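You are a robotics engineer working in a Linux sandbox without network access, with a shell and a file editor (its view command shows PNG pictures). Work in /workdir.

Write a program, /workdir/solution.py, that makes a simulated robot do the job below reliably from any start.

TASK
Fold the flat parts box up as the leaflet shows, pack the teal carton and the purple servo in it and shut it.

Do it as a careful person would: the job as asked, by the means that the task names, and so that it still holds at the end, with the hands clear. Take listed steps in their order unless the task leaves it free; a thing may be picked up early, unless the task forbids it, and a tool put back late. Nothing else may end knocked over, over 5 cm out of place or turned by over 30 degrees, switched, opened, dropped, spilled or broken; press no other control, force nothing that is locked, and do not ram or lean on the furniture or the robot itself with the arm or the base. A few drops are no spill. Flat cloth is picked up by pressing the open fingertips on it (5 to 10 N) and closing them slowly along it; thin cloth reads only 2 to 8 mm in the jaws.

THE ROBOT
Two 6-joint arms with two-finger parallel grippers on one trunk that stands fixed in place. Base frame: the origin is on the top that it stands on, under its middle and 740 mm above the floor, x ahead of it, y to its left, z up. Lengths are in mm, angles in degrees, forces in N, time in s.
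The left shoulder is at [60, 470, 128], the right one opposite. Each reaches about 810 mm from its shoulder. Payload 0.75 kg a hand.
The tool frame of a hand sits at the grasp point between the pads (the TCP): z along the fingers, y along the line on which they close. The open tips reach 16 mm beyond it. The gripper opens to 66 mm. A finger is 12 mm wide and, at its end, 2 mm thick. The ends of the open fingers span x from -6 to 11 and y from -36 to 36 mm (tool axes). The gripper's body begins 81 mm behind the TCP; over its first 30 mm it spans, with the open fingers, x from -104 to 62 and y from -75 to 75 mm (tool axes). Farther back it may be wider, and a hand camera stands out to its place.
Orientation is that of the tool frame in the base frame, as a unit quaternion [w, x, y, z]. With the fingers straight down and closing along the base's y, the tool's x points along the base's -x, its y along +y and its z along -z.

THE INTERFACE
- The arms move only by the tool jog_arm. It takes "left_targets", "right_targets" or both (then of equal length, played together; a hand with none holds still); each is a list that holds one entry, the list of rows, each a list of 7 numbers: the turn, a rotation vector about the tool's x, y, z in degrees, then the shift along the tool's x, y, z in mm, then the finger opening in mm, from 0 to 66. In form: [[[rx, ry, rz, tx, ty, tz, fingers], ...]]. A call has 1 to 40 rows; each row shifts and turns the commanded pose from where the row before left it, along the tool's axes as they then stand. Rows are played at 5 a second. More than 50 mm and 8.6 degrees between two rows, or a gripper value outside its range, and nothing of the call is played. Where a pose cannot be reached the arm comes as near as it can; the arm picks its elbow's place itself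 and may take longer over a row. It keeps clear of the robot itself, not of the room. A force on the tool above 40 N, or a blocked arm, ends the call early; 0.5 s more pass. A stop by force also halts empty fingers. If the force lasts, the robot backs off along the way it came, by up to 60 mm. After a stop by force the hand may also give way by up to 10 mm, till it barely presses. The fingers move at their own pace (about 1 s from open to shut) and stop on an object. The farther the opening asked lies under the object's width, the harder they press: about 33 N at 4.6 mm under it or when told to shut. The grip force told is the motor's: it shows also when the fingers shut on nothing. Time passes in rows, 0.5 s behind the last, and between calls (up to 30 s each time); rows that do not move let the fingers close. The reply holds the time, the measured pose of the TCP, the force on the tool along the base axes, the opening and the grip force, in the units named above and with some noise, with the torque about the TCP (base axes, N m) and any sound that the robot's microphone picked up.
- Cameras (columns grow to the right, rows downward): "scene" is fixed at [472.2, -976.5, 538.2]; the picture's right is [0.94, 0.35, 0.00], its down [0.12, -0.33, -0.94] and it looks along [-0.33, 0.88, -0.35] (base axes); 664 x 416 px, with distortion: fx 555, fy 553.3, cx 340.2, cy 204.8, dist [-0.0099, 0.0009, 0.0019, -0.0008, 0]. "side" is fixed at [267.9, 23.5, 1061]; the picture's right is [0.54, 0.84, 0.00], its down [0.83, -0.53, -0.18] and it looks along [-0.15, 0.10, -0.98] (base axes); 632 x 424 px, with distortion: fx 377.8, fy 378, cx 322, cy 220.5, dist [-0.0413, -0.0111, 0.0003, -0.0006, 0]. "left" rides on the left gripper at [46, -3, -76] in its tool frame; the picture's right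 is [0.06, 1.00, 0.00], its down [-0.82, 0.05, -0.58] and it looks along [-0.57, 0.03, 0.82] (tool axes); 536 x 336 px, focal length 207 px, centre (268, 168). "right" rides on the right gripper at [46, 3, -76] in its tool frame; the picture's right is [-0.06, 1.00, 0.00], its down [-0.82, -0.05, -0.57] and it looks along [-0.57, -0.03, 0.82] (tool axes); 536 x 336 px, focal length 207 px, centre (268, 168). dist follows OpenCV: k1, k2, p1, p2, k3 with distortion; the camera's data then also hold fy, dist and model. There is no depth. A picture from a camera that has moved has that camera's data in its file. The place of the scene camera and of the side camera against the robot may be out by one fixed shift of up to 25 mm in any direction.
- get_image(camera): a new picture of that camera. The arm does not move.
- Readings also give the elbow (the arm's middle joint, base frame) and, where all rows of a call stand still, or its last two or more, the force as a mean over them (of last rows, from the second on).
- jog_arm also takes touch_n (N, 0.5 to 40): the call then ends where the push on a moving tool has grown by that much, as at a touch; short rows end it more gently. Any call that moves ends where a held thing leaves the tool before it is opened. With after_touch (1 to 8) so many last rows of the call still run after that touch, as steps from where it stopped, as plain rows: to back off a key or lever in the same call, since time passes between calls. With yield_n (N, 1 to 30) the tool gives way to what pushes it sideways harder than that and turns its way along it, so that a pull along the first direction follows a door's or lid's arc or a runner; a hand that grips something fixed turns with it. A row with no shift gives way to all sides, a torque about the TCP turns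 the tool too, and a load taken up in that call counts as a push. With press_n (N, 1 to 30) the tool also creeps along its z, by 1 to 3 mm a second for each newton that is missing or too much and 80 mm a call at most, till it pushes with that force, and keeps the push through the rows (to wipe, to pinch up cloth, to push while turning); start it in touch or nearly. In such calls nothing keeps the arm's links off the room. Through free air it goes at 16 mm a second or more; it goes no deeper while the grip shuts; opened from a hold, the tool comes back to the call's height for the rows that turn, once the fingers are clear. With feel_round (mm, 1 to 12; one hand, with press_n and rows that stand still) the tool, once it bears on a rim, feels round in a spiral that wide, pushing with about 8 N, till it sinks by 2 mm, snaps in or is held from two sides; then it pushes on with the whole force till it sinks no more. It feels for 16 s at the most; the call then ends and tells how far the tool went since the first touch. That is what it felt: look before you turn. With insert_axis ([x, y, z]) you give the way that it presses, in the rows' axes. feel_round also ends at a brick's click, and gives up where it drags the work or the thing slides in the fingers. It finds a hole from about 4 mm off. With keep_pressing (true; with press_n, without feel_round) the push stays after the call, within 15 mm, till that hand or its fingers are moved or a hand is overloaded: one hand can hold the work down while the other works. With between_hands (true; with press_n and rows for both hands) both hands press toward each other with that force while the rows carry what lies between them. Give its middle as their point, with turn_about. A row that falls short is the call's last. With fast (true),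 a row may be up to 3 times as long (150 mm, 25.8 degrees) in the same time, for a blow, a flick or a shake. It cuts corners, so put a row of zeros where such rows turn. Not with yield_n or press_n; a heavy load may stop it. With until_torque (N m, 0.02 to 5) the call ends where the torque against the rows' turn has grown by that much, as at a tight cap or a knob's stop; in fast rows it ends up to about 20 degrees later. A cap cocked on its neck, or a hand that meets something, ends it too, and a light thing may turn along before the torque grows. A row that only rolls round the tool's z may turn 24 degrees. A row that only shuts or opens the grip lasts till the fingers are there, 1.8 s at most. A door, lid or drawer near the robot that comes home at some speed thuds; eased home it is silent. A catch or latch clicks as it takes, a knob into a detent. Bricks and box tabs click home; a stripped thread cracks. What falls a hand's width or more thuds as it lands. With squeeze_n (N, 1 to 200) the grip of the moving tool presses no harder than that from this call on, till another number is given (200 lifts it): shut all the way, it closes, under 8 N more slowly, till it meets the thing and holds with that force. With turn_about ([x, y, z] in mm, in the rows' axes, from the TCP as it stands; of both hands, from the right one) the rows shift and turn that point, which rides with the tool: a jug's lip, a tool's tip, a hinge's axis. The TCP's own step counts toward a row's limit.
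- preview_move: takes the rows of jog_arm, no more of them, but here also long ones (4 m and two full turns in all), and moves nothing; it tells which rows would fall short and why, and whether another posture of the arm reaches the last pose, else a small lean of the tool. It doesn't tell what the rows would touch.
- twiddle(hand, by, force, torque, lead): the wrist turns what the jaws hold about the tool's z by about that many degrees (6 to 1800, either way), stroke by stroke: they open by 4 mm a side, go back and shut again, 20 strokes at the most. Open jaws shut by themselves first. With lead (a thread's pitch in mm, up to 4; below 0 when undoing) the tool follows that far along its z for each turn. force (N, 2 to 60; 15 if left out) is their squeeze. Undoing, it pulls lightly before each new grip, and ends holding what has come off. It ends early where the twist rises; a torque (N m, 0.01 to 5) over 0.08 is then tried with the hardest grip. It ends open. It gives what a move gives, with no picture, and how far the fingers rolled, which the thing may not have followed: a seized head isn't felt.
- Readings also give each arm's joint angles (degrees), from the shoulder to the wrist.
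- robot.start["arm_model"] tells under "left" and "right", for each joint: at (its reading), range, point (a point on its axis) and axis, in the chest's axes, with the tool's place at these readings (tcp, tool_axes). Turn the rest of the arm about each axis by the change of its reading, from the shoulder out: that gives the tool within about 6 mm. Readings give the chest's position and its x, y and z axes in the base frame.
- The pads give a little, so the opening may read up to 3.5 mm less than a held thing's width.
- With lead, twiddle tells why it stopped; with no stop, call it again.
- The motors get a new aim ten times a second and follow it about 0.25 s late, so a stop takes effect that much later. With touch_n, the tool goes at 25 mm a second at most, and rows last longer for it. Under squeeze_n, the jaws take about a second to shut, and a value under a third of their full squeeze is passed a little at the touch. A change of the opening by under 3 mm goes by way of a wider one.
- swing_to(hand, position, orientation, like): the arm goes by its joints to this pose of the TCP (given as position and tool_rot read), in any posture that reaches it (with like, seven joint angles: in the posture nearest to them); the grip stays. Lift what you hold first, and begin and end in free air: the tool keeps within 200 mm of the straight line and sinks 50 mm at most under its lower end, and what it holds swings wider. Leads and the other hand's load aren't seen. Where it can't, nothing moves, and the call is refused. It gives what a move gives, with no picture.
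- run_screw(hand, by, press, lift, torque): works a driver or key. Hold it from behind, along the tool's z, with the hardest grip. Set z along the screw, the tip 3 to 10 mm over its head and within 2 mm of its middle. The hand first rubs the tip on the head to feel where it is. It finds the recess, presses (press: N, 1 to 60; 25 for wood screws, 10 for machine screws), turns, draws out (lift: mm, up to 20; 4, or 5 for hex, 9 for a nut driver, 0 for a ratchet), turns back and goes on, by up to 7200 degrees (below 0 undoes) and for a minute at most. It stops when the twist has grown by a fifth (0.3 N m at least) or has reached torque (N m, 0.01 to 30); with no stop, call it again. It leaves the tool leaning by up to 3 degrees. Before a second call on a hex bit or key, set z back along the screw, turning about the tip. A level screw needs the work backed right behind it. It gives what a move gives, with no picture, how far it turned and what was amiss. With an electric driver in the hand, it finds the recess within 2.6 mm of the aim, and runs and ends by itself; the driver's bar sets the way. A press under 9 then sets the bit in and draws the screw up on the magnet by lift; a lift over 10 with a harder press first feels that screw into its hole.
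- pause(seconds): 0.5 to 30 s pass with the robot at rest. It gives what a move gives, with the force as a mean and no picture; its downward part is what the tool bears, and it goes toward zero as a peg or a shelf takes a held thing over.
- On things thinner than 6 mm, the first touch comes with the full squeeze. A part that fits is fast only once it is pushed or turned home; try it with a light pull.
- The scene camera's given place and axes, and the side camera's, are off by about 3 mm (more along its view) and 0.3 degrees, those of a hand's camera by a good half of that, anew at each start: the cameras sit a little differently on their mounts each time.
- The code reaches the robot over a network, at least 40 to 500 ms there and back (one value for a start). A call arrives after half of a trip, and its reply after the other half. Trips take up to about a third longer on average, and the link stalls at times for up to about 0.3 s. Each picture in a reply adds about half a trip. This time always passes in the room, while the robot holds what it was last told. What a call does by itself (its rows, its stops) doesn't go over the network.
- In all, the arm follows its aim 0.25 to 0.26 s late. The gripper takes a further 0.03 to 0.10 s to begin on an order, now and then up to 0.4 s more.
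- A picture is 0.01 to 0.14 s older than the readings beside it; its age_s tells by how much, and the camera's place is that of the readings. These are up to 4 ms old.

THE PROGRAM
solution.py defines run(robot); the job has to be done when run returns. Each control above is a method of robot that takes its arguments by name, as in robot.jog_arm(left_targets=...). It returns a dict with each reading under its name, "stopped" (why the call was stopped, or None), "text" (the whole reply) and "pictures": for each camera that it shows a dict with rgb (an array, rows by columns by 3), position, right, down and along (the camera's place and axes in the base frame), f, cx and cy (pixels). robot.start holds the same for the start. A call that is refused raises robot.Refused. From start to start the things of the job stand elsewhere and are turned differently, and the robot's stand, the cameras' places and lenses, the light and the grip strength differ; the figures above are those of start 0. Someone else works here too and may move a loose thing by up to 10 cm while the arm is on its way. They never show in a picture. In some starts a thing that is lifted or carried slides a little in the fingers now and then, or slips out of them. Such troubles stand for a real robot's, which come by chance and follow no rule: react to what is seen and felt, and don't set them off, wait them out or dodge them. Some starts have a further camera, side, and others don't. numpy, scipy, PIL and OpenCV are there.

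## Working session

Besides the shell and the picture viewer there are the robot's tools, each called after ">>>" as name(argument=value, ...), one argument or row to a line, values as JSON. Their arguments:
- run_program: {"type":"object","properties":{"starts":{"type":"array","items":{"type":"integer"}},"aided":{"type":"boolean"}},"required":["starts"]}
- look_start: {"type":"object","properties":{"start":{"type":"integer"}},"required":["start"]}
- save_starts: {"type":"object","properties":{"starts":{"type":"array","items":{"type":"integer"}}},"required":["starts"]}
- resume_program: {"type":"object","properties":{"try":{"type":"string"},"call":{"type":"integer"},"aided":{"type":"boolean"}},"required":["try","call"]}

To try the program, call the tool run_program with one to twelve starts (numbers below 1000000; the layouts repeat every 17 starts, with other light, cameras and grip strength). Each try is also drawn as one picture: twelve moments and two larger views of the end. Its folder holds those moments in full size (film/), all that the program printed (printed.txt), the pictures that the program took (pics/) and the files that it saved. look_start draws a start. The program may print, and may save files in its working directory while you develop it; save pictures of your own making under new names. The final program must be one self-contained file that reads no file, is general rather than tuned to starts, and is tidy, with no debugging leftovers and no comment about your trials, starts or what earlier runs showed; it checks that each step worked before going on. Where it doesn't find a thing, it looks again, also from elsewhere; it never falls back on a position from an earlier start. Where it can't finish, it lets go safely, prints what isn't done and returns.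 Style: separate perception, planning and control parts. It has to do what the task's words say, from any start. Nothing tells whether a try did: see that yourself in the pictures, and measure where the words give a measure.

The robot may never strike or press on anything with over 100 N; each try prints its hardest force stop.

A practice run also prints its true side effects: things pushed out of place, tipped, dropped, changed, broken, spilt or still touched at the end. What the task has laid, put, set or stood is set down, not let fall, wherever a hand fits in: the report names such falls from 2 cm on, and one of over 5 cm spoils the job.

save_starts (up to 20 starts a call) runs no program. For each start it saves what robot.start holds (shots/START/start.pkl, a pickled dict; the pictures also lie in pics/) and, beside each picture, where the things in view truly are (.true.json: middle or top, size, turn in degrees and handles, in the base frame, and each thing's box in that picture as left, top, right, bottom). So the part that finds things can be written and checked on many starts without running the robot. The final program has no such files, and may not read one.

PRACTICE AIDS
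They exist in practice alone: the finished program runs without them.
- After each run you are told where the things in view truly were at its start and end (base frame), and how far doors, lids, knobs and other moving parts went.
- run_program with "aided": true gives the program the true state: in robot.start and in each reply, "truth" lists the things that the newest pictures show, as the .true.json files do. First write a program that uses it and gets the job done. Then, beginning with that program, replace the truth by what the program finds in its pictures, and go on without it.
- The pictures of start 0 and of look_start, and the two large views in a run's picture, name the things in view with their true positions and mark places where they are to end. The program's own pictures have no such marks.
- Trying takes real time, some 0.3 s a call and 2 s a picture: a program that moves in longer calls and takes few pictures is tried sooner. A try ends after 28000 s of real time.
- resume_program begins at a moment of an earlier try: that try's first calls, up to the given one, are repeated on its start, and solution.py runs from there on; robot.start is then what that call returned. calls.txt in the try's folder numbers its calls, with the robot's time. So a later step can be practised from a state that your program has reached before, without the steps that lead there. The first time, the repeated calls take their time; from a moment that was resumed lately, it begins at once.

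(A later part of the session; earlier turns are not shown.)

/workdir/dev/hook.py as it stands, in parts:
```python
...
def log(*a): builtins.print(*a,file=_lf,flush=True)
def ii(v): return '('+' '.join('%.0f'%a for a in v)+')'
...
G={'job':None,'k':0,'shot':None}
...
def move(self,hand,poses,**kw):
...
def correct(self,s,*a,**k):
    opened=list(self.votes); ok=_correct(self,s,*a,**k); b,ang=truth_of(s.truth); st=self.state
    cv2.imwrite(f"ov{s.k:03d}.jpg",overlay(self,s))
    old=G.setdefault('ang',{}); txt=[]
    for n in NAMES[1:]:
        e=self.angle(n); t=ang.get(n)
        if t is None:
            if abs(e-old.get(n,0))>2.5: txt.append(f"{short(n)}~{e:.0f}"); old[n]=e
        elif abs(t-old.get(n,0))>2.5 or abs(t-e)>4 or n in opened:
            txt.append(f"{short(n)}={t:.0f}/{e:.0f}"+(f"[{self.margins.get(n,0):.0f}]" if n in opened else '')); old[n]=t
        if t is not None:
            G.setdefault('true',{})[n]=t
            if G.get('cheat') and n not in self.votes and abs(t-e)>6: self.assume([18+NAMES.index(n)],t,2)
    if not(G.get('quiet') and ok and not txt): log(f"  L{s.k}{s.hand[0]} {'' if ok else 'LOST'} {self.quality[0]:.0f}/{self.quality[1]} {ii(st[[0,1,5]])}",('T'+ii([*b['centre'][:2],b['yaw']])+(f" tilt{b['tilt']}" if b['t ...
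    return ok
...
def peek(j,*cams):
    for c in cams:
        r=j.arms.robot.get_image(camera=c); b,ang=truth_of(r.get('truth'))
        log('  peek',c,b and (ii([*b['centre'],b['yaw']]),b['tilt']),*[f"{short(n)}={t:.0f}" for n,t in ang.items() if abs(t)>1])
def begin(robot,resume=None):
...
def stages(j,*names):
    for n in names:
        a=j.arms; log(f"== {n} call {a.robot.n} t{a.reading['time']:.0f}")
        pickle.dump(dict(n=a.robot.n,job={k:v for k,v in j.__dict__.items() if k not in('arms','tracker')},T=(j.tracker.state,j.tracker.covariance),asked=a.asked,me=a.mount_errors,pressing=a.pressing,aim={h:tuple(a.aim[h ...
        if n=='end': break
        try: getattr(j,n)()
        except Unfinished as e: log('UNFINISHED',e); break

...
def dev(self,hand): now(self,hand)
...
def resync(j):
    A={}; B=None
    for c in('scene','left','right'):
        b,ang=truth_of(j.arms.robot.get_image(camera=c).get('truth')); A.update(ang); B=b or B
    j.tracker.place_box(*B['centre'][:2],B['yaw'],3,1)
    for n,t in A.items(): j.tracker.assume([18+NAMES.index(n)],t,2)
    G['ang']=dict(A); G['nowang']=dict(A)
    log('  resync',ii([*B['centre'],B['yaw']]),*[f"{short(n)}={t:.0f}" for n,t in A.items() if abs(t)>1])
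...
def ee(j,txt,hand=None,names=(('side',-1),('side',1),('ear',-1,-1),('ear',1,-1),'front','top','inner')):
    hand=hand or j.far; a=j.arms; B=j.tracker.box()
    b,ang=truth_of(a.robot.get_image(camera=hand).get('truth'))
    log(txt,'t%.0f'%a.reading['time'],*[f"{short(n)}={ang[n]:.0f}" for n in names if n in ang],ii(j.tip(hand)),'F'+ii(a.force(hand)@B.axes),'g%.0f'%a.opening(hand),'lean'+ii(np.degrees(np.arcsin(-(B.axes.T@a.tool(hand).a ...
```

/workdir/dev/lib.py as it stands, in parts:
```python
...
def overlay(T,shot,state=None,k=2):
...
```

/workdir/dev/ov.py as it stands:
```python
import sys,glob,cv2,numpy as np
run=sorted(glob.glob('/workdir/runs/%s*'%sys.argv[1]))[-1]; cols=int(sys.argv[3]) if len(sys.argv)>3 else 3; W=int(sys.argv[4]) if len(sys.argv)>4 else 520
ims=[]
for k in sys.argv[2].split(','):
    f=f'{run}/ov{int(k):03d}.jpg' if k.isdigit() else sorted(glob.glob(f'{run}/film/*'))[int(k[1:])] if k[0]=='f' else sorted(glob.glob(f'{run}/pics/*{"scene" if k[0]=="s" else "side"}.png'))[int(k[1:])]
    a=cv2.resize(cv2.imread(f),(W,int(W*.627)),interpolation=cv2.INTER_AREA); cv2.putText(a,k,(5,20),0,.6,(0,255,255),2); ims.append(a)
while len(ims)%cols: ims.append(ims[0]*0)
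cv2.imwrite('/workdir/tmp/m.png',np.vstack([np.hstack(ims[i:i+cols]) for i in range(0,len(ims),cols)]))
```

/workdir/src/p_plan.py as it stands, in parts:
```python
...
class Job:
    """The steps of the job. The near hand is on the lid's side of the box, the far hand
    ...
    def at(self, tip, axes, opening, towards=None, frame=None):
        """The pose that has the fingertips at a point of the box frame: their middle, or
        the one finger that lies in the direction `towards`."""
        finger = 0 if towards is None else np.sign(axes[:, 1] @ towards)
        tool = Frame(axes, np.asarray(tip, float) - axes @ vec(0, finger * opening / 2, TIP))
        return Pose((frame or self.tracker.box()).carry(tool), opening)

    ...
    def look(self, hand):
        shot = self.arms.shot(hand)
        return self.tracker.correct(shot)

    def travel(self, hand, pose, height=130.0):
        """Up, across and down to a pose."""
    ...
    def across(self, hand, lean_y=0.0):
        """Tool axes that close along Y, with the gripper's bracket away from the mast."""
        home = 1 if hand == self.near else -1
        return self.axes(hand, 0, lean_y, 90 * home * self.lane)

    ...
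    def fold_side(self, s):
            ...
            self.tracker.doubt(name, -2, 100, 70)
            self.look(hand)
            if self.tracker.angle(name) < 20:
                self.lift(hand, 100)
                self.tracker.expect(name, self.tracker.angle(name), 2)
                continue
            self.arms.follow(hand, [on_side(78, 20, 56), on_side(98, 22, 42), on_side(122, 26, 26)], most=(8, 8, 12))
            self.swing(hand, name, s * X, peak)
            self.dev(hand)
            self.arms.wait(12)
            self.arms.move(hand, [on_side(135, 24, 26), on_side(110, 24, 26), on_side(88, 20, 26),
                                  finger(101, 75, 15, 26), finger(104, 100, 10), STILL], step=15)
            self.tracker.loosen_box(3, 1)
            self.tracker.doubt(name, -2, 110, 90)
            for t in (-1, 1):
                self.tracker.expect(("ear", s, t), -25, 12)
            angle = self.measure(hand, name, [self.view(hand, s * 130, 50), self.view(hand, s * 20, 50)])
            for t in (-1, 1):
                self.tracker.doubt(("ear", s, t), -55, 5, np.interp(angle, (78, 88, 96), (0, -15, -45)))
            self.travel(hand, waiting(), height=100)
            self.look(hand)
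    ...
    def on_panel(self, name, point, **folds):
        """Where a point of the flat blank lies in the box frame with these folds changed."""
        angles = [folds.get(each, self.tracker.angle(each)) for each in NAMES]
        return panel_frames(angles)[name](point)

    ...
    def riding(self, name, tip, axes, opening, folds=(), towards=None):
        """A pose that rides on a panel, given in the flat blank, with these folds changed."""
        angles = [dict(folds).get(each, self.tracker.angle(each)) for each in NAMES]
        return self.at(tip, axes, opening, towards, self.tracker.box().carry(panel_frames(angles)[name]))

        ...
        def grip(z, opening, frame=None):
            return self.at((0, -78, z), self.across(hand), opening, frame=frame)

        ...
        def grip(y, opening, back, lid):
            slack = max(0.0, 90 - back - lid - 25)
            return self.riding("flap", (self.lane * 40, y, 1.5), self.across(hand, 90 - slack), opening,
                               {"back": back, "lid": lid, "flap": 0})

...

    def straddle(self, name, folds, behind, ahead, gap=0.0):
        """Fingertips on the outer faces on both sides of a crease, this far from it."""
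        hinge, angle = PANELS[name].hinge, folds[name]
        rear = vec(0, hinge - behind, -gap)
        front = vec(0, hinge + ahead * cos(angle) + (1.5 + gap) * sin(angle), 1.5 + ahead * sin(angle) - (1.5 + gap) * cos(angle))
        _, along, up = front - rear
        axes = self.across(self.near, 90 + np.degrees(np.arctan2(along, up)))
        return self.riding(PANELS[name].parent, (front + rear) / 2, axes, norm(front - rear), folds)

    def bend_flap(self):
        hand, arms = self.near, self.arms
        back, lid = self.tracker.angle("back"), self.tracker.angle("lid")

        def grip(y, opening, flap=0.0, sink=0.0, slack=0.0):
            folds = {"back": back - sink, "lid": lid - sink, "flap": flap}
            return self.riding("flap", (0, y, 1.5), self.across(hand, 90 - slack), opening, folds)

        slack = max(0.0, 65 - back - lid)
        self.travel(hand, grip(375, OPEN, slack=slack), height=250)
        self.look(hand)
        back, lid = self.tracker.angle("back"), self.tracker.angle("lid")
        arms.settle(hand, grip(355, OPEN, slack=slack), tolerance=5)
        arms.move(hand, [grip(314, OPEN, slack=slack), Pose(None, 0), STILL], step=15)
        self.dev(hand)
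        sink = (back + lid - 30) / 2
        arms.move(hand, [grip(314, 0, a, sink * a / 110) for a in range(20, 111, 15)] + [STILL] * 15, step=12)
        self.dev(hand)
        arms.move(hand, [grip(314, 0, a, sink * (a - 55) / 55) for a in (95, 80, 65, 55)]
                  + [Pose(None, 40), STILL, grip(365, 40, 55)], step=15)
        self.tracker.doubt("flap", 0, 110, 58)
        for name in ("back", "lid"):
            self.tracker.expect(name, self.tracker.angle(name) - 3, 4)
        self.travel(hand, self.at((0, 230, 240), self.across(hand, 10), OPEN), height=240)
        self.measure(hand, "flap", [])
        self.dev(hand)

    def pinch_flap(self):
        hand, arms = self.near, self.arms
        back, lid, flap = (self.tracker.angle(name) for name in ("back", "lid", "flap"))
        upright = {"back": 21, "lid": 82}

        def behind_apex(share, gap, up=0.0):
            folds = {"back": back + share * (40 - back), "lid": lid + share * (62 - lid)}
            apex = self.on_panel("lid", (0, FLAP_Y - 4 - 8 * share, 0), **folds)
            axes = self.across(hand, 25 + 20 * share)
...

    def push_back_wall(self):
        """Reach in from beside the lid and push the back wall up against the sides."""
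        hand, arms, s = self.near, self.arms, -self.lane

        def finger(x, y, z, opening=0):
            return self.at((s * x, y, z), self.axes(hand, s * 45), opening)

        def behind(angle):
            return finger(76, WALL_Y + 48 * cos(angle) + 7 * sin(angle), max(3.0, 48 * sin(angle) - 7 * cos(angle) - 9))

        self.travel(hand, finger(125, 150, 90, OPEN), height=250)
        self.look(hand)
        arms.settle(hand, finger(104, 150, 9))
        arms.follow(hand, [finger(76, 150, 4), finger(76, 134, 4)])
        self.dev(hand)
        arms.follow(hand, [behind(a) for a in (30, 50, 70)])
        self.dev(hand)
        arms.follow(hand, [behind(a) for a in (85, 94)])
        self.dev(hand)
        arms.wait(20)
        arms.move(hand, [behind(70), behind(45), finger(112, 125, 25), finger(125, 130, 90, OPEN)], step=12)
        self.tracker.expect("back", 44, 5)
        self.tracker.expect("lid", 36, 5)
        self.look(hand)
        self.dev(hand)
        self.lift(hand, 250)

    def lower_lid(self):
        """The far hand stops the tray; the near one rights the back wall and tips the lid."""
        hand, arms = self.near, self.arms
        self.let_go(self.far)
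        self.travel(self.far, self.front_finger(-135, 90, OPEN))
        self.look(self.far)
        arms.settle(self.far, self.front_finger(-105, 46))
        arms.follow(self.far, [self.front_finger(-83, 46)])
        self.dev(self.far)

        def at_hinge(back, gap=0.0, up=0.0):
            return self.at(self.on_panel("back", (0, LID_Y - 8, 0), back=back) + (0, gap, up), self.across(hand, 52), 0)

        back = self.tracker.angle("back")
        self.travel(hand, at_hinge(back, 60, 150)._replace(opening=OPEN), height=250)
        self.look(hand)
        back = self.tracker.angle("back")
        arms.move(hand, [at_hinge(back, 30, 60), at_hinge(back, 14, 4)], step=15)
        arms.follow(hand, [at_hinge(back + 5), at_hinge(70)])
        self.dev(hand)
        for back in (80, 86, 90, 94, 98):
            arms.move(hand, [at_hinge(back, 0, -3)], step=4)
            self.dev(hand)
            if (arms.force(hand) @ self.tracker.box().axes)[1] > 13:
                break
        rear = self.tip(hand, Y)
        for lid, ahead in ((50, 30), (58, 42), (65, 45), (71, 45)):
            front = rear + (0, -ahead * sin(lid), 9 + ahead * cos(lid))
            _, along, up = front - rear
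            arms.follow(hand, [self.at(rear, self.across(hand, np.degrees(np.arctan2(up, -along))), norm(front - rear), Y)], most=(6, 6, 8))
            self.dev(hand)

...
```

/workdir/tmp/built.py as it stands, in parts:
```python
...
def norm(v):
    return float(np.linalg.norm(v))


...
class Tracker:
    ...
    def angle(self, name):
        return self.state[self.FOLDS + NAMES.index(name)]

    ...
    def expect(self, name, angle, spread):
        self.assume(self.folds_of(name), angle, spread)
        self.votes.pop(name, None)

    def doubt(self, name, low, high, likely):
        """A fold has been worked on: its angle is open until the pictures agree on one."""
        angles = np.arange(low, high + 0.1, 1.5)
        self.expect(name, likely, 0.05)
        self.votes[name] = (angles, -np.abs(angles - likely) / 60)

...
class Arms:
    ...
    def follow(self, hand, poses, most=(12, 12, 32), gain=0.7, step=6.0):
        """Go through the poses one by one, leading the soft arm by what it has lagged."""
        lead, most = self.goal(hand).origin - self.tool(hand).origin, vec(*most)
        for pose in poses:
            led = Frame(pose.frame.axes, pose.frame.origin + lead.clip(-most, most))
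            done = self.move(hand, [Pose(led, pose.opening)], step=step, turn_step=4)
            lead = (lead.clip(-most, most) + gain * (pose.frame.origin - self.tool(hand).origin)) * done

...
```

>>> resume_program(
  try="056_start12",
  call=406,
  aided=true,
)

```text
start 12: the program ran to its end; ended at 767 s after 41 calls; force stops 3, the hardest at 50 N; side effects: none; picture: runs/057_start12/film.png
truly, at the start (base frame, mm): flat parts box middle [150.0, -128.0, 2.0], turned 172.0 degrees; teal carton middle [18.0, 239.0, 8.0], turned 15.0 degrees; flat parts box inside top [150.0, -130.0, 3.0], turned 172.0 degrees; purple servo middle [119.0, 213.0, 10.0], turned -28.0 degrees; red t-shirt middle [337.0, 247.0, 40.0]; flat parts box left side middle [270.0, -146.0, 2.0], turned to 0.0 degrees (shut 90.0, open 0.0); box leaflet middle [475.0, -232.0, 133.0], turned -89.0 degrees; flat parts box left front ear middle [285.0, -40.0, 2.0], turned to -0.0 degrees (shut 90.0, open 0.0); white basket middle [325.0, 265.0, 30.0], turned -90.0 degrees; flat parts box left back ear middle [254.0, -253.0, 2.0], turned to 0.0 degrees (shut 90.0, open 0.0); flat parts box front wall middle [167.0, -19.0, 2.0], turned to -0.0 degrees (shut 90.0, open 0.0); flat parts box wall top middle [171.0, 13.0, 2.0], turned to -0.0 degrees (shut 90.0, open 0.0); flat parts box inner wall middle [176.0, 45.0, 2.0], turned to -0.0 degrees (shut 90.0, open 0.0); flat parts box back wall middle [134.0, -238.0, 2.0], turned to -0.0 degrees (shut 90.0, open 0.0); flat parts box left lid wing middle [226.0, -362.0, 2.0], turned to 0.0 degrees (shut 90.0, open 0.0); flat parts box right side middle [31.0, -111.0, 2.0], turned to -0.0 degrees (shut 90.0,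 open 0.0)
truly, at the end (base frame, mm): flat parts box middle [159.0, -35.0, 2.0], turned -177.0 degrees; teal carton middle [18.0, 239.0, 8.0], turned 15.0 degrees; flat parts box inside top [159.0, -37.0, 3.0], turned -177.0 degrees; purple servo middle [119.0, 213.0, 10.0], turned -28.0 degrees; flat parts box left back ear middle [225.0, -113.0, 31.0], turned to 84.0 degrees (shut 90.0, open 0.0); flat parts box back wall middle [164.0, -146.0, 2.0], turned to 1.5 degrees (shut 90.0, open 0.0); flat parts box right back ear middle [100.0, -117.0, 31.0], turned to 87.8 degrees (shut 90.0, open 0.0); flat parts box lid middle [169.0, -250.0, 16.0], turned to 8.2 degrees (shut 90.0, open 0.0); flat parts box left side middle [251.0, -31.0, 31.0], turned to 89.4 degrees (shut 90.0, open 0.0); flat parts box left lid wing middle [257.0, -246.0, 39.0], turned to 86.0 degrees (shut 90.0, open 0.0); flat parts box right side middle [67.0, -39.0, 31.0], turned to 89.7 degrees (shut 90.0, open 0.0); flat parts box right lid wing middle [81.0, -254.0, 39.0], turned to 87.6 degrees (shut 90.0, open 0.0); flat parts box wall top middle [155.0, 43.0, 60.0], turned to 80.6 degrees (shut 90.0, open 0.0); flat parts box front wall middle [155.0, 47.0, 31.0], turned to 89.6 degrees (shut 90.0, open 0.0); flat parts box lid flap middle [172.0, -327.0, 53.0], turned to 75.1 degrees (shut 90.0, open 0.0); box leaflet middle [475.0, -232.0, 133.0], turned -89.0 degrees
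truly, parts that move: flat parts box left side turns from 90 (shut) to 0 (open) degrees: 0 at the start, 0 to 89.4 on the way, 89.4 at the end; flat parts box left front ear turns from 90 (shut) to 0 (open) degrees: -0 at the start, -0 to 89.6 on the way, 89.6 at the end; flat parts box left back ear turns from 90 (shut) to 0 (open) degrees: 0 at the start, 0 to 88.8 on the way, 84 at the end; flat parts box front wall turns from 90 (shut) to 0 (open) degrees: -0 at the start, -0 to 89.6 on the way, 89.6 at the end; flat parts box wall top turns from 90 (shut) to 0 (open) degrees: -0 at the start, -0 to 80.6 on the way, 80.6 at the end; flat parts box inner wall turns from 90 (shut) to 0 (open) degrees: -0 at the start, -0 to 98.9 on the way, 98.6 at the end; flat parts box back wall turns from 90 (shut) to 0 (open) degrees: -0 at the start, -0 to 33.2 on the way, 1.5 at the end; flat parts box left lid wing turns from 90 (shut) to 0 (open) degrees: 0 at the start, 0 to 86.5 on the way, 86 at the end
```

```bash
cd /workdir; W=190 dev/L
```

```text
/workdir/runs/057_start12
 resync (159 -34 2 -177) inner=99 front=90 top=80 s-=89 s+=90 e-+=84 e++=88 back=8 w+=88 lid=49 w-=86 flap=69
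== lower_lid call 410 t716
 L1l 89/187 (169 -32 -175) T(158 -33 -177) e--~89 e+-~88
> t728 back=8 lid=48 flap=68 w+=88 (0 -83 47) F(1 -8 3) g36 lean(-0 -55) T(159 -36 2 -177 0)
 L2r 56/129 (160 -34 -176) T(159 -36 -177) back=4/8 lid=44/49
 !421 stopped in row 4 (right hand): the force on the tool passed 
#421 lower_lid1369 N (17 161 10) lag(0 0 0) F(-4 -6 -3) g0 q(50 -6 155 84 29 -33) stopped in row 4 (right hand): the force on the tool passed its limit 
> t741 back=1 lid=8 w-=86 w+=88 (1 104 47) F(2 3 3) g0 lean(0 52) T(159 -35 3 -177 1)
> t743 back=1 lid=8 w-=86 w+=88 (2 96 46) F(3 7 2) g0 lean(-0 52) T(159 -35 3 -177 1)
> t745 back=1 lid=8 w-=86 w+=88 (2 91 47) F(3 6 1) g0 lean(0 52) T(159 -35 3 -177 1)
> t746 back=1 lid=8 w-=86 w+=88 (2 87 48) F(4 5 1) g0 lean(0 52) T(159 -35 3 -177 1)
> t748 back=1 lid=8 w-=86 w+=88 (3 84 48) F(3 7 2) g0 lean(-0 52) T(159 -35 3 -177 1)
> t749 back=1 lid=8 w-=86 w+=88 (2 81 46) F(3 7 3) g0 lean(-0 52) T(159 -35 3 -177 1)
> t751 back=1 lid=8 flap=75 w-=86 w+=88 (3 70 54) F(-2 1 -8) g36 lean(-0 50) T(159 -35 3 -177 1)
> t753 back=1 lid=8 flap=75 w-=86 w+=88 (2 64 61) F(-1 -2 -7) g47 lean(-0 40) T(159 -35 3 -177 1)
> t755 back=1 lid=8 flap=75 w-=86 w+=88 (2 60 66) F(4 7 -1) g50 lean(-0 34) T(159 -35 3 -177 1)
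> t757 back=1 lid=8 flap=75 w-=86 w+=88 (2 59 59) F(3 7 -0) g50 lean(0 29) T(159 -35 3 -177 1)
== tuck_flap call 441 t757
> t760 back=2 lid=8 flap=75 w-=86 w+=88 (-0 -131 95) F(-1 1 -7) g66 lean(-0 -54) T(159 -35 2 -177 0)
 L3l 49/150 (160 -34 -176) T(159 -35 -177) back=2/8 lid=8/49 flap=75/69
flap at (294 59)
 !445 stopped in row 12 (left hand): the force on the tool passed 
#445 settle621 F (-13 113 57) lag(0 0 0) F(-2 3 0) g38 q(76 31 92 56 7 -59) stopped in row 12 (left hand): the force on the tool passed its limit left hand out of reach, approached as far as
#446 tuck_flap1395 F (-23 121 50) lag(0 0 0) F(7 -36 7) g37 q(75 33 89 42 8 -44) left hand out of reach, approached as far as the arm can: row 6 (row 6: the arm would meet the other arm; sho
UNFINISHED dev: too many failed moves
 peek scene ('(159 -35 2 -177)', 0) e-+=84 back=2 e++=88 lid=8 s-=89 w-=86 s+=90 w+=88 inner=99 top=81 front=90 flap=75
447 767.1 s get_image
```

```bash
cd /workdir; python3 - <<'E'
s=open('src/p_plan.py').read()
i=s.index("    def pinch_flap(self):"); j=s.index("    def lower_lid(self):")
open('tmp/old_pinch.py','w').write(s[i:j])
s=s[:i]+s[j:]
i=s.index("    def straddle(self"); j=s.index("    def bend_flap(self):")
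s=s[:i]+s[j:]
s=s.replace('''        sink = (back + lid - 30) / 2
        arms.move(hand, [grip(314, 0, a, sink * a / 110) for a in range(20, 111, 15)] + [STILL] * 15, step=12)
        self.dev(hand)
        arms.move(hand, [grip(314, 0, a, sink * (a - 55) / 55) for a in (95, 80, 65, 55)]
                  + [Pose(None, 40), STILL, grip(365, 40, 55)], step=15)
        self.tracker.doubt("flap", 0, 110, 58)
        for name in ("back", "lid"):
            self.tracker.expect(name, self.tracker.angle(name) - 3, 4)
''','''        arms.move(hand, [steer(*folds) for folds in ((20, 50, 0), (14, 75, 0), (8, 98, -6))] + [STILL] * 15, step=12)
        self.dev(hand)
        arms.move(hand, [steer(*folds) for folds in ((8, 75, 20), (6, 55, 55), (4, 42, 85), (3, 32, 106))] + [STILL] * 15, step=12)
        self.dev(hand)
        arms.move(hand, [steer(6, 38, 85), steer(10, 44, 60), Pose(None, 40), STILL, steer(10, 44, 60, 365, 40)], step=15)
        self.tracker.doubt("flap", 0, 110, 58)
        self.tracker.expect("back", 12, 4)
        self.tracker.expect("lid", 46, 4)
''')
s=s.replace('''        slack = max(0.0, 65 - back - lid)
        self.travel(hand, grip(375''','''        def steer(back, lid, flap, y=314, opening=0):
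            return self.riding("flap", (0, y, 1.5), self.across(hand, 90), opening, {"back": back, "lid": lid, "flap": flap})

        slack = max(0.0, 65 - back - lid)
        self.travel(hand, grip(375''')
i=s.index("        def at_hinge(back, gap=0.0, up=0.0):"); j=s.index("        for back in (80, 86, 90, 94, 98):")
s=s[:i]+'''        def at_hinge(back, gap=0.0, up=0.0):
            axes = self.across(hand, np.interp(back, (25, 60), (45, 52)))
            return self.at(self.on_panel("back", (0, LID_Y - 6, 0), back=back) + (0, gap, up), axes, 0)

        behind = self.on_panel("lid", (0, FLAP_Y, 0))[1] + 8
        self.travel(hand, self.at((0, behind, 170), self.across(hand, 25), OPEN), height=240)
        self.look(hand)
        arms.move(hand, [self.at((0, behind, 120), self.across(hand, 45), 0), self.at((0, behind, 35), self.across(hand, 45), 0)], step=20)
        self.dev(hand)
        arms.follow(hand, [at_hinge(25, 45, 6), at_hinge(25, 15, 3)], step=10)
        self.dev(hand)
        for back in (25, 40, 55, 70):
            arms.follow(hand, [at_hinge(back, 0, 3)], most=(6, 6, 8))
            self.dev(hand)
'''+s[j:]
s=s.replace("arms.move(hand, [at_hinge(back, 0, -3)], step=4)","arms.move(hand, [at_hinge(back, 0, -2)], step=4)")
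s=s.replace("[1] > 13:","[1] > 15:")
s=s.replace('''            self.dev(hand)

    def front_finger''','''            self.dev(hand)
        self.tracker.expect("back", 88, 2)
        self.tracker.expect("lid", 66, 4)

    def front_finger''')
open('src/p_plan.py','w').write(s)
E
cat > solution.py <<'E'
exec(open('/workdir/dev/hook.py').read())
def run(robot):
    G['cheat']=1; G['maxfails']=0; G['quiet']=1
    j=begin(robot,('054_start12','end')); resync(j); a=j.arms; F=j.far; N=j.near
    Job.dev=lambda s,h:ee(s,'>',h,('back','lid','flap',('wing',-1),('wing',1)))
    stages(j,'bend_flap','lower_lid','tuck_flap','press_lid','end'); peek(j,'scene')
E
```

```text
(no output)
```

>>> resume_program(
  try="054_start12",
  call=343,
  aided=true,
)

```text
start 12: the program ran to its end; ended at 650 s after 29 calls; force stops 1, the hardest at 49 N; side effects: post box front is still touched; post box flap is still touched; picture: runs/058_start12/film.png
truly, at the start (base frame, mm): flat parts box middle [150.0, -128.0, 2.0], turned 172.0 degrees; teal carton middle [18.0, 239.0, 8.0], turned 15.0 degrees; flat parts box inside top [150.0, -130.0, 3.0], turned 172.0 degrees; purple servo middle [119.0, 213.0, 10.0], turned -28.0 degrees; red t-shirt middle [337.0, 247.0, 40.0]; flat parts box left side middle [270.0, -146.0, 2.0], turned to 0.0 degrees (shut 90.0, open 0.0); box leaflet middle [475.0, -232.0, 133.0], turned -89.0 degrees; flat parts box left front ear middle [285.0, -40.0, 2.0], turned to -0.0 degrees (shut 90.0, open 0.0); white basket middle [325.0, 265.0, 30.0], turned -90.0 degrees; flat parts box left back ear middle [254.0, -253.0, 2.0], turned to 0.0 degrees (shut 90.0, open 0.0); flat parts box front wall middle [167.0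, -19.0, 2.0], turned to -0.0 degrees (shut 90.0, open 0.0); flat parts box wall top middle [171.0, 13.0, 2.0], turned to -0.0 degrees (shut 90.0, open 0.0); flat parts box inner wall middle [176.0, 45.0, 2.0], turned to -0.0 degrees (shut 90.0, open 0.0); flat parts box back wall middle [134.0, -238.0, 2.0], turned to -0.0 degrees (shut 90.0, open 0.0); flat parts box left lid wing middle [226.0, -362.0, 2.0], turned to 0.0 degrees (shut 90.0, open 0.0); flat parts box right side middle [31.0, -111.0, 2.0], turned to -0.0 degrees (shut 90.0, open 0.0)
truly, at the end (base frame, mm): flat parts box middle [159.0, -31.0, 2.0], turned -178.0 degrees; teal carton middle [18.0, 239.0, 8.0], turned 15.0 degrees; flat parts box inside top [159.0, -33.0, 3.0], turned -178.0 degrees; purple servo middle [119.0, 213.0, 10.0], turned -28.0 degrees; flat parts box lid flap middle [166.0, -263.0, 144.0], turned to 48.0 degrees (shut 90.0, open 0.0); flat parts box wall top middle [156.0, 47.0, 60.0], turned to 80.4 degrees (shut 90.0, open 0.0); flat parts box front wall middle [156.0, 50.0, 31.0], turned to 90.4 degrees (shut 90.0, open 0.0); flat parts box inner wall middle [157.0, 43.0, 32.0], turned to 98.8 degrees (shut 90.0, open 0.0); flat parts box left front ear middle [219.0, 49.0, 31.0], turned to 90.8 degrees (shut 90.0, open 0.0); flat parts box lid middle [165.0, -219.0, 61.0], turned to 51.0 degrees (shut 90.0, open 0.0); flat parts box left side middle [251.0, -28.0, 31.0], turned to 89.4 degrees (shut 90.0, open 0.0); flat parts box left lid wing middle [253.0, -201.0, 78.0], turned to 86.4 degrees (shut 90.0, open 0.0); flat parts box right lid wing middle [76.0, -206.0, 78.0], turned to 87.6 degrees (shut 90.0, open 0.0); flat parts box right side middle [67.0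, -34.0, 31.0], turned to 89.8 degrees (shut 90.0, open 0.0); flat parts box left back ear middle [224.0, -110.0, 31.0], turned to 84.1 degrees (shut 90.0, open 0.0); flat parts box right back ear middle [99.0, -112.0, 31.0], turned to 87.9 degrees (shut 90.0, open 0.0)
truly, parts that move: flat parts box left side turns from 90 (shut) to 0 (open) degrees: 0 at the start, 0 to 89.4 on the way, 89.4 at the end; flat parts box left front ear turns from 90 (shut) to 0 (open) degrees: -0 at the start, -0 to 90.8 on the way, 90.8 at the end; flat parts box left back ear turns from 90 (shut) to 0 (open) degrees: 0 at the start, 0 to 94.9 on the way, 84.1 at the end; flat parts box front wall turns from 90 (shut) to 0 (open) degrees: -0 at the start, -0 to 90.4 on the way, 90.4 at the end; flat parts box wall top turns from 90 (shut) to 0 (open) degrees: -0 at the start, -0 to 80.4 on the way, 80.4 at the end; flat parts box inner wall turns from 90 (shut) to 0 (open) degrees: -0 at the start, -0 to 98.9 on the way, 98.8 at the end; flat parts box back wall turns from 90 (shut) to 0 (open) degrees: -0 at the start, -0 to 26.2 on the way, 7 at the end; flat parts box left lid wing turns from 90 (shut) to 0 (open) degrees: 0 at the start, 0 to 86.5 on the way, 86.4 at the end
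```

```bash
cd /workdir; W=190 dev/L
```

```text
/workdir/runs/058_start12
 resync (159 -34 1 -176) inner=99 front=90 top=80 s-=89 s+=90 e-+=84 e++=88 back=23 w+=88 lid=27 w-=86
== bend_flap call 347 t600
 L1r 73/147 (158 -32 -176) T(159 -34 -176) e--=90/89 e+-~88
> t610 back=26 lid=24 flap=15 w+=88 (1 245 159) F(-1 0 2) g2 lean(-1 24) T(159 -34 1 -176 0)
> t618 back=12 lid=91 flap=5 w-=86 w+=88 (-4 104 182) F(2 17 11) g3 lean(0 -11) T(159 -33 1 -177 0)
> t625 back=-0 lid=35 flap=107 w-=86 w+=88 (-4 251 108) F(-2 8 6) g1 lean(-0 -52) T(159 -33 2 -177 0)
 L2r 44/110 (158 -32 -177) T(159 -33 -177) back=4/10 lid=46/49 flap=60/6[1]
 CHEAT flap 6 60.1
> t631 back=4 lid=46 flap=60 w-=86 w+=88 (5 225 239) F(-4 -6 5) g66 lean(-1 10) T(159 -33 1 -177 0)
== lower_lid call 360 t631
 L3l 61/182 (176 -31 -177) T(157 -22 -176) back~10 lid=44/49
> t645 back=7 lid=44 flap=60 w-=86 w+=88 (-3 -84 52) F(1 -8 1) g36 lean(0 -55) T(157 -33 2 -178 0)
 L4r 36/75 (162 -24 -178) T(157 -34 -178) lid=44/49
 !371 stopped in row 4 (right hand): the force on the tool passed 
#371 lower_lid1300 N (-11 235 143) lag(0 0 0) F(8 12 9) g20 q(34 -38 144 36 60 14) stopped in row 4 (right hand): the force on the tool passed its limit 
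UNFINISHED dev: too many failed moves
 peek scene ('(159 -31 2 -178)', 0) flap=48 top=80 front=90 inner=99 e--=91 lid=51 s-=89 w-=86 w+=88 s+=90 e-+=84 e++=88
372 649.8 s get_image
```

```bash
cd /workdir; ls runs/058*/film runs/058*/pics; python3 dev/ov.py 058 f10,f11,s-1,3 2 664
```

```text
runs/058_start12/film:
00_598s.png
01_598s.png
02_601s.png
03_601s.png
04_601s.png
05_633s.png
06_633s.png
07_650s.png
08_650s.png
09_650s.png
10_650s.png
11_650s.png

runs/058_start12/pics:
394_right.json
394_right.png
396_scene.json
396_scene.png
397_left.json
397_left.png
398_right.json
398_right.png
400_right.json
400_right.png
403_right.json
403_right.png
405_right.json
405_right.png
407_right.json
407_right.png
410_right.json
410_right.png
411_right.json
411_right.png
415_left.json
415_left.png
420_left.json
420_left.png
422_right.json
422_right.png
424_scene.json
424_scene.png
```

View /workdir/tmp/m.png

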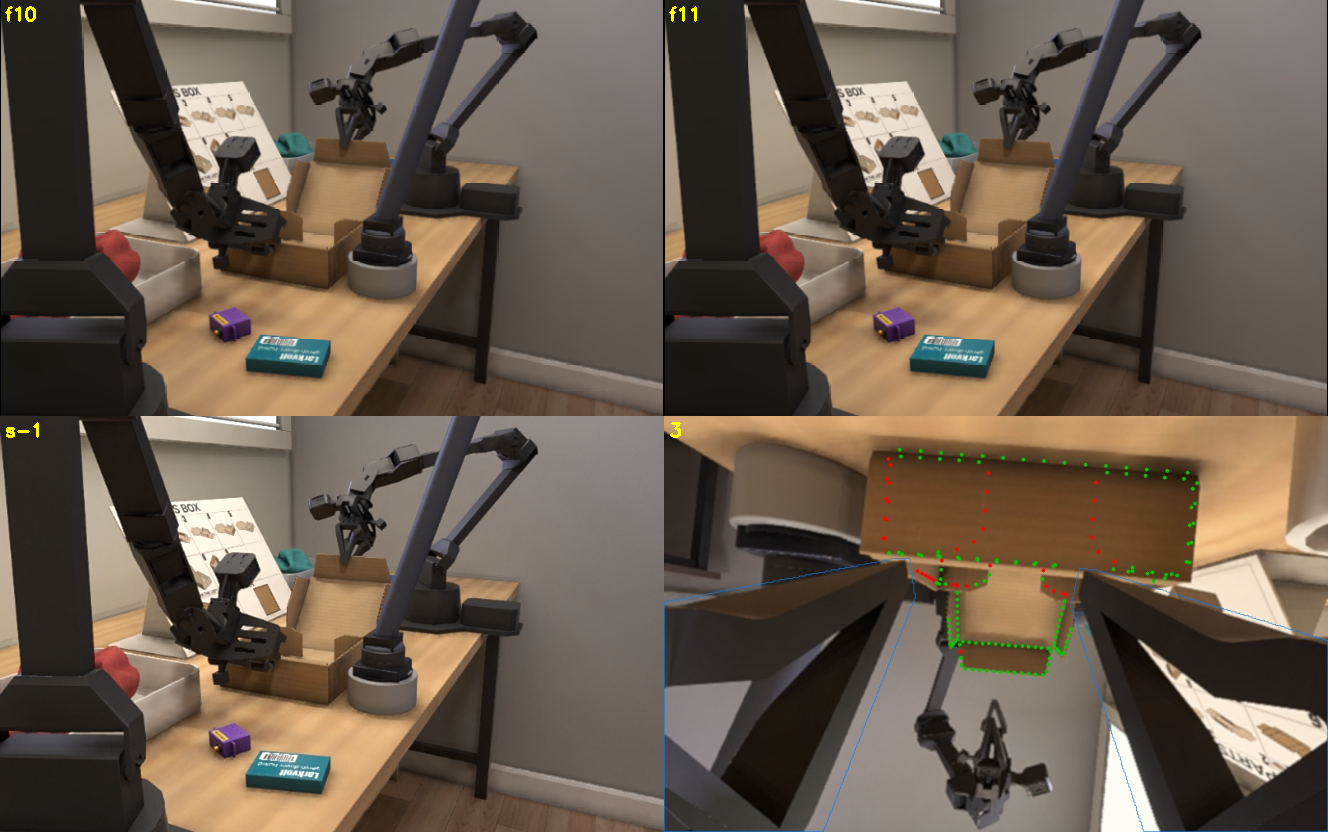

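```bash
cd /workdir; python3 - <<'E'
s=open('src/p_plan.py').read()
o=open('tmp/old_pinch.py').read()
pb=o[o.index("    def push_back_wall(self):"):]
pb=pb.replace("self.axes(hand, s * 45), opening)","self.axes(hand, s * np.interp(y, (95, 130), (33, 45))), opening)").replace("(85, 94)","(84, 92)").replace('"lid", 36, 5','"lid", 48, 5')
s=s.replace("    def lower_lid(self):",pb+"    def lower_lid(self):")
i=s.index("        def at_hinge(back, gap=0.0, up=0.0):"); j=s.index("        for back in (80, 86, 90, 94, 98):")
s=s[:i]+'''        def at_hinge(back, gap=0.0, up=0.0):
            return self.at(self.on_panel("back", (0, LID_Y - 7, 0), back=back) + (0, gap, up), self.across(hand, 52), 0)

        back = self.tracker.angle("back")
        self.travel(hand, at_hinge(back, 70, 150)._replace(opening=OPEN), height=250)
        self.look(hand)
        back = self.tracker.angle("back")
        arms.move(hand, [at_hinge(back, 45, 60), at_hinge(back, 20, 4)], step=15)
        arms.follow(hand, [at_hinge(back + 5), at_hinge(70)], most=(6, 6, 8))
        self.dev(hand)
'''+s[j:]
open('src/p_plan.py','w').write(s)
h=open('dev/hook.py').read()
h=h.replace("if G.get('cheat') and n not in self.votes and abs(t-e)>6:","if G.get('cheat') and n not in self.votes and abs(t-e)>G.get('tol',6):")
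h=h.replace("    cv2.imwrite(f\"ov{s.k:03d}.jpg\",overlay(self,s))\n","    cv2.imwrite(f\"ov{s.k:03d}.jpg\",overlay(self,s))\n    if G.get('cheat',0)>1 and b and norm(st[:2]-b['centre'][:2])>8: log('  CHEATPOS',ii(st[[0,1,5]])); self.state[:2]=b['centre'][:2]; self.state[self.ERROR[s.hand][:3]]=before[self.ERROR[s.hand][:3]]\n").replace("opened=list(self.votes); ok=","before=self.state.copy(); opened=list(self.votes); ok=")
open('dev/hook.py','w').write(h)
E
cat > solution.py <<'E'
exec(open('/workdir/dev/hook.py').read())
def run(robot):
    G['cheat']=2; G['tol']=2; G['maxfails']=1; G['quiet']=1
    j=begin(robot,('054_start12','end')); resync(j); a=j.arms; F=j.far; N=j.near
    Job.dev=lambda s,h:ee(s,'>',h,('back','lid','flap'))
    stages(j,'bend_flap','push_back_wall','lower_lid','tuck_flap','press_lid','end'); peek(j,'scene')
E
```

```text
(no output)
```

>>> resume_program(
  try="054_start12",
  call=343,
  aided=true,
)

```text
start 12: the program ran to its end; ended at 733 s after 74 calls; force stops 2, the hardest at 53 N; side effects: none; picture: runs/059_start12/film.png
truly, at the start (base frame, mm): flat parts box middle [150.0, -128.0, 2.0], turned 172.0 degrees; teal carton middle [18.0, 239.0, 8.0], turned 15.0 degrees; flat parts box inside top [150.0, -130.0, 3.0], turned 172.0 degrees; purple servo middle [119.0, 213.0, 10.0], turned -28.0 degrees; red t-shirt middle [337.0, 247.0, 40.0]; flat parts box left side middle [270.0, -146.0, 2.0], turned to 0.0 degrees (shut 90.0, open 0.0); box leaflet middle [475.0, -232.0, 133.0], turned -89.0 degrees; flat parts box left front ear middle [285.0, -40.0, 2.0], turned to -0.0 degrees (shut 90.0, open 0.0); white basket middle [325.0, 265.0, 30.0], turned -90.0 degrees; flat parts box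 left back ear middle [254.0, -253.0, 2.0], turned to 0.0 degrees (shut 90.0, open 0.0); flat parts box front wall middle [167.0, -19.0, 2.0], turned to -0.0 degrees (shut 90.0, open 0.0); flat parts box wall top middle [171.0, 13.0, 2.0], turned to -0.0 degrees (shut 90.0, open 0.0); flat parts box inner wall middle [176.0, 45.0, 2.0], turned to -0.0 degrees (shut 90.0, open 0.0); flat parts box back wall middle [134.0, -238.0, 2.0], turned to -0.0 degrees (shut 90.0, open 0.0); flat parts box left lid wing middle [226.0, -362.0, 2.0], turned to 0.0 degrees (shut 90.0, open 0.0); flat parts box right side middle [31.0, -111.0, 2.0], turned to -0.0 degrees (shut 90.0, open 0.0)
truly, at the end (base frame, mm): flat parts box middle [165.0, -29.0, 2.0], turned -178.0 degrees; teal carton middle [18.0, 239.0, 8.0], turned 15.0 degrees; purple servo middle [119.0, 213.0, 10.0], turned -28.0 degrees; flat parts box back wall middle [168.0, -138.0, 12.0], turned to 21.8 degrees (shut 90.0, open 0.0); flat parts box left back ear middle [230.0, -109.0, 31.0], turned to 84.0 degrees (shut 90.0, open 0.0); flat parts box right back ear middle [105.0, -110.0, 31.0], turned to 87.6 degrees (shut 90.0, open 0.0); flat parts box lid middle [171.0, -241.0, 32.0], turned to -15.4 degrees (shut 90.0, open 0.0); flat parts box left side middle [257.0, -27.0, 31.0], turned to 89.1 degrees (shut 90.0, open 0.0); flat parts box right side middle [73.0, -32.0, 31.0], turned to 89.7 degrees (shut 90.0, open 0.0); flat parts box left lid wing middle [259.0, -239.0, 54.0], turned to 86.3 degrees (shut 90.0, open 0.0); flat parts box right lid wing middle [83.0, -244.0, 54.0], turned to 87.7 degrees (shut 90.0, open 0.0); flat parts box wall top middle [162.0, 49.0, 60.0], turned to 80.8 degrees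 (shut 90.0, open 0.0); flat parts box front wall middle [162.0, 52.0, 31.0], turned to 89.6 degrees (shut 90.0, open 0.0); flat parts box lid flap middle [173.0, -317.0, 65.0], turned to 81.8 degrees (shut 90.0, open 0.0); box leaflet middle [475.0, -232.0, 133.0], turned -89.0 degrees; red t-shirt middle [337.0, 247.0, 40.0]
truly, parts that move: flat parts box left side turns from 90 (shut) to 0 (open) degrees: 0 at the start, 0 to 89.4 on the way, 89.1 at the end; flat parts box left front ear turns from 90 (shut) to 0 (open) degrees: -0 at the start, -0 to 89.6 on the way, 89.6 at the end; flat parts box left back ear turns from 90 (shut) to 0 (open) degrees: 0 at the start, 0 to 94.9 on the way, 84 at the end; flat parts box front wall turns from 90 (shut) to 0 (open) degrees: -0 at the start, -0 to 90.4 on the way, 89.6 at the end; flat parts box wall top turns from 90 (shut) to 0 (open) degrees: -0 at the start, -0 to 80.8 on the way, 80.8 at the end; flat parts box inner wall turns from 90 (shut) to 0 (open) degrees: -0 at the start, -0 to 98.9 on the way, 98.4 at the end; flat parts box back wall turns from 90 (shut) to 0 (open) degrees: -0 at the start, -0 to 90.4 on the way, 21.8 at the end; flat parts box left lid wing turns from 90 (shut) to 0 (open) degrees: 0 at the start, 0 to 86.5 on the way, 86.3 at the end
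```

```bash
cd /workdir; W=190 dev/L
```

```text
/workdir/runs/059_start12
 resync (159 -34 1 -176) inner=99 front=90 top=80 s-=89 s+=90 e-+=84 e++=88 back=23 w+=88 lid=27 w-=86
== bend_flap call 347 t600
 L1r 72/146 (158 -32 -176) T(159 -34 -176) e--=90/89 e+-~88
> t610 back=26 lid=24 flap=15 (1 245 159) F(-3 -0 3) g2 lean(-0 24) T(159 -34 1 -176 0)
> t618 back=12 lid=91 flap=5 (-5 104 183) F(1 18 12) g3 lean(-0 -12) T(159 -33 1 -177 0)
> t626 back=0 lid=35 flap=107 (-4 251 109) F(-2 6 8) g2 lean(-0 -51) T(159 -33 2 -177 0)
 L2r 47/114 (158 -32 -177) T(159 -33 -177) back=4/10 lid=46/49 flap=60/8[1]
 CHEAT flap 8 60.0
> t632 back=4 lid=46 flap=60 (5 225 238) F(-3 -5 3) g66 lean(-1 10) T(159 -33 1 -177 0)
== push_back_wall call 360 t632
> t644 back=0 lid=61 flap=60 (84 147 1) F(13 29 15) g0 lean(45 -0) T(160 -33 2 -176 0)
 !367 stopped in row 3 (left hand): the force on the tool passed i
 holds left 22 (1 5 26)
#369 push_back_wall1298 N (81 142 2) lag(0 0 0) F(-2 -1 0) g0 q(112 15 130 -48 66 47) 
> t652 back=67 lid=-2 flap=60 (84 103 44) F(9 19 19) g0 lean(36 -0) T(168 -25 1 -179 0)
> t655 back=90 lid=-28 flap=60 (78 84 38) F(5 11 8) g0 lean(33 1) T(169 -26 1 -179 0)
 CHEATPOS (162 -33 -177)
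 L4r 29/105 (170 -28 -177) T(170 -28 -178) back=38/44 lid=-6/47
> t680 back=38 lid=-6 flap=59 (135 138 84) F(0 -2 -8) g66 lean(45 0) T(170 -28 2 -178 0)
== lower_lid call 380 t684
 CHEATPOS (180 -24 -176)
> t696 back=37 lid=-6 flap=59 (-3 -82 53) F(2 -7 2) g36 lean(-0 -56) T(166 -28 2 -178 0)
> t708 back=22 lid=-16 (3 101 44) F(-2 0 -9) g0 lean(-1 52) T(165 -29 2 -178 0)
> t710 back=22 lid=-16 (3 95 47) F(-1 2 -4) g0 lean(-1 52) T(165 -29 2 -178 0)
> t712 back=22 lid=-16 (3 88 51) F(2 5 1) g0 lean(-1 52) T(165 -29 2 -178 0)
> t713 back=22 lid=-16 (3 85 52) F(2 7 3) g0 lean(-1 52) T(165 -29 2 -178 0)
> t714 back=22 lid=-16 flap=82 (4 82 52) F(3 7 3) g0 lean(-1 52) T(165 -29 2 -178 0)
> t716 back=22 lid=-16 flap=82 (3 78 52) F(3 6 4) g0 lean(-1 52) T(165 -29 2 -178 0)
> t718 back=22 lid=-16 flap=82 (3 68 59) F(-2 -1 -7) g36 lean(-1 50) T(165 -29 2 -178 0)
> t720 back=22 lid=-16 flap=82 (3 61 66) F(-1 -1 -7) g47 lean(-1 41) T(165 -29 2 -178 0)
> t722 back=22 lid=-16 flap=82 (3 56 73) F(4 6 -0) g50 lean(-1 35) T(165 -29 2 -178 0)
> t724 back=22 lid=-16 flap=82 (3 58 63) F(4 7 -0) g49 lean(-0 29) T(165 -29 2 -178 0)
== tuck_flap call 412 t724
> t728 back=22 lid=-15 flap=82 (2 -130 97) F(-2 1 -7) g66 lean(-0 -55) T(165 -29 2 -178 0)
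 L7l 52/149 (165 -27 -177) T(165 -29 -178) back=22/89 lid=-15/66 flap=82/59
flap at (290 70)
 !416 stopped in row 13 (left hand): the force on the tool passed 
#416 settle621 F (-9 119 68) lag(0 0 0) F(-2 6 -1) g54 q(75 30 93 69 8 -71) stopped in row 13 (left hand): the force on the tool passed its limit left hand out of reach, approached as far as
UNFINISHED dev: too many failed moves
 peek scene ('(165 -29 2 -178)', 0) back=22 e-+=84 e++=88 lid=-15 s-=89 s+=90 w-=86 w+=88 top=81 inner=98 front=90 flap=82
417 732.4 s get_image
```

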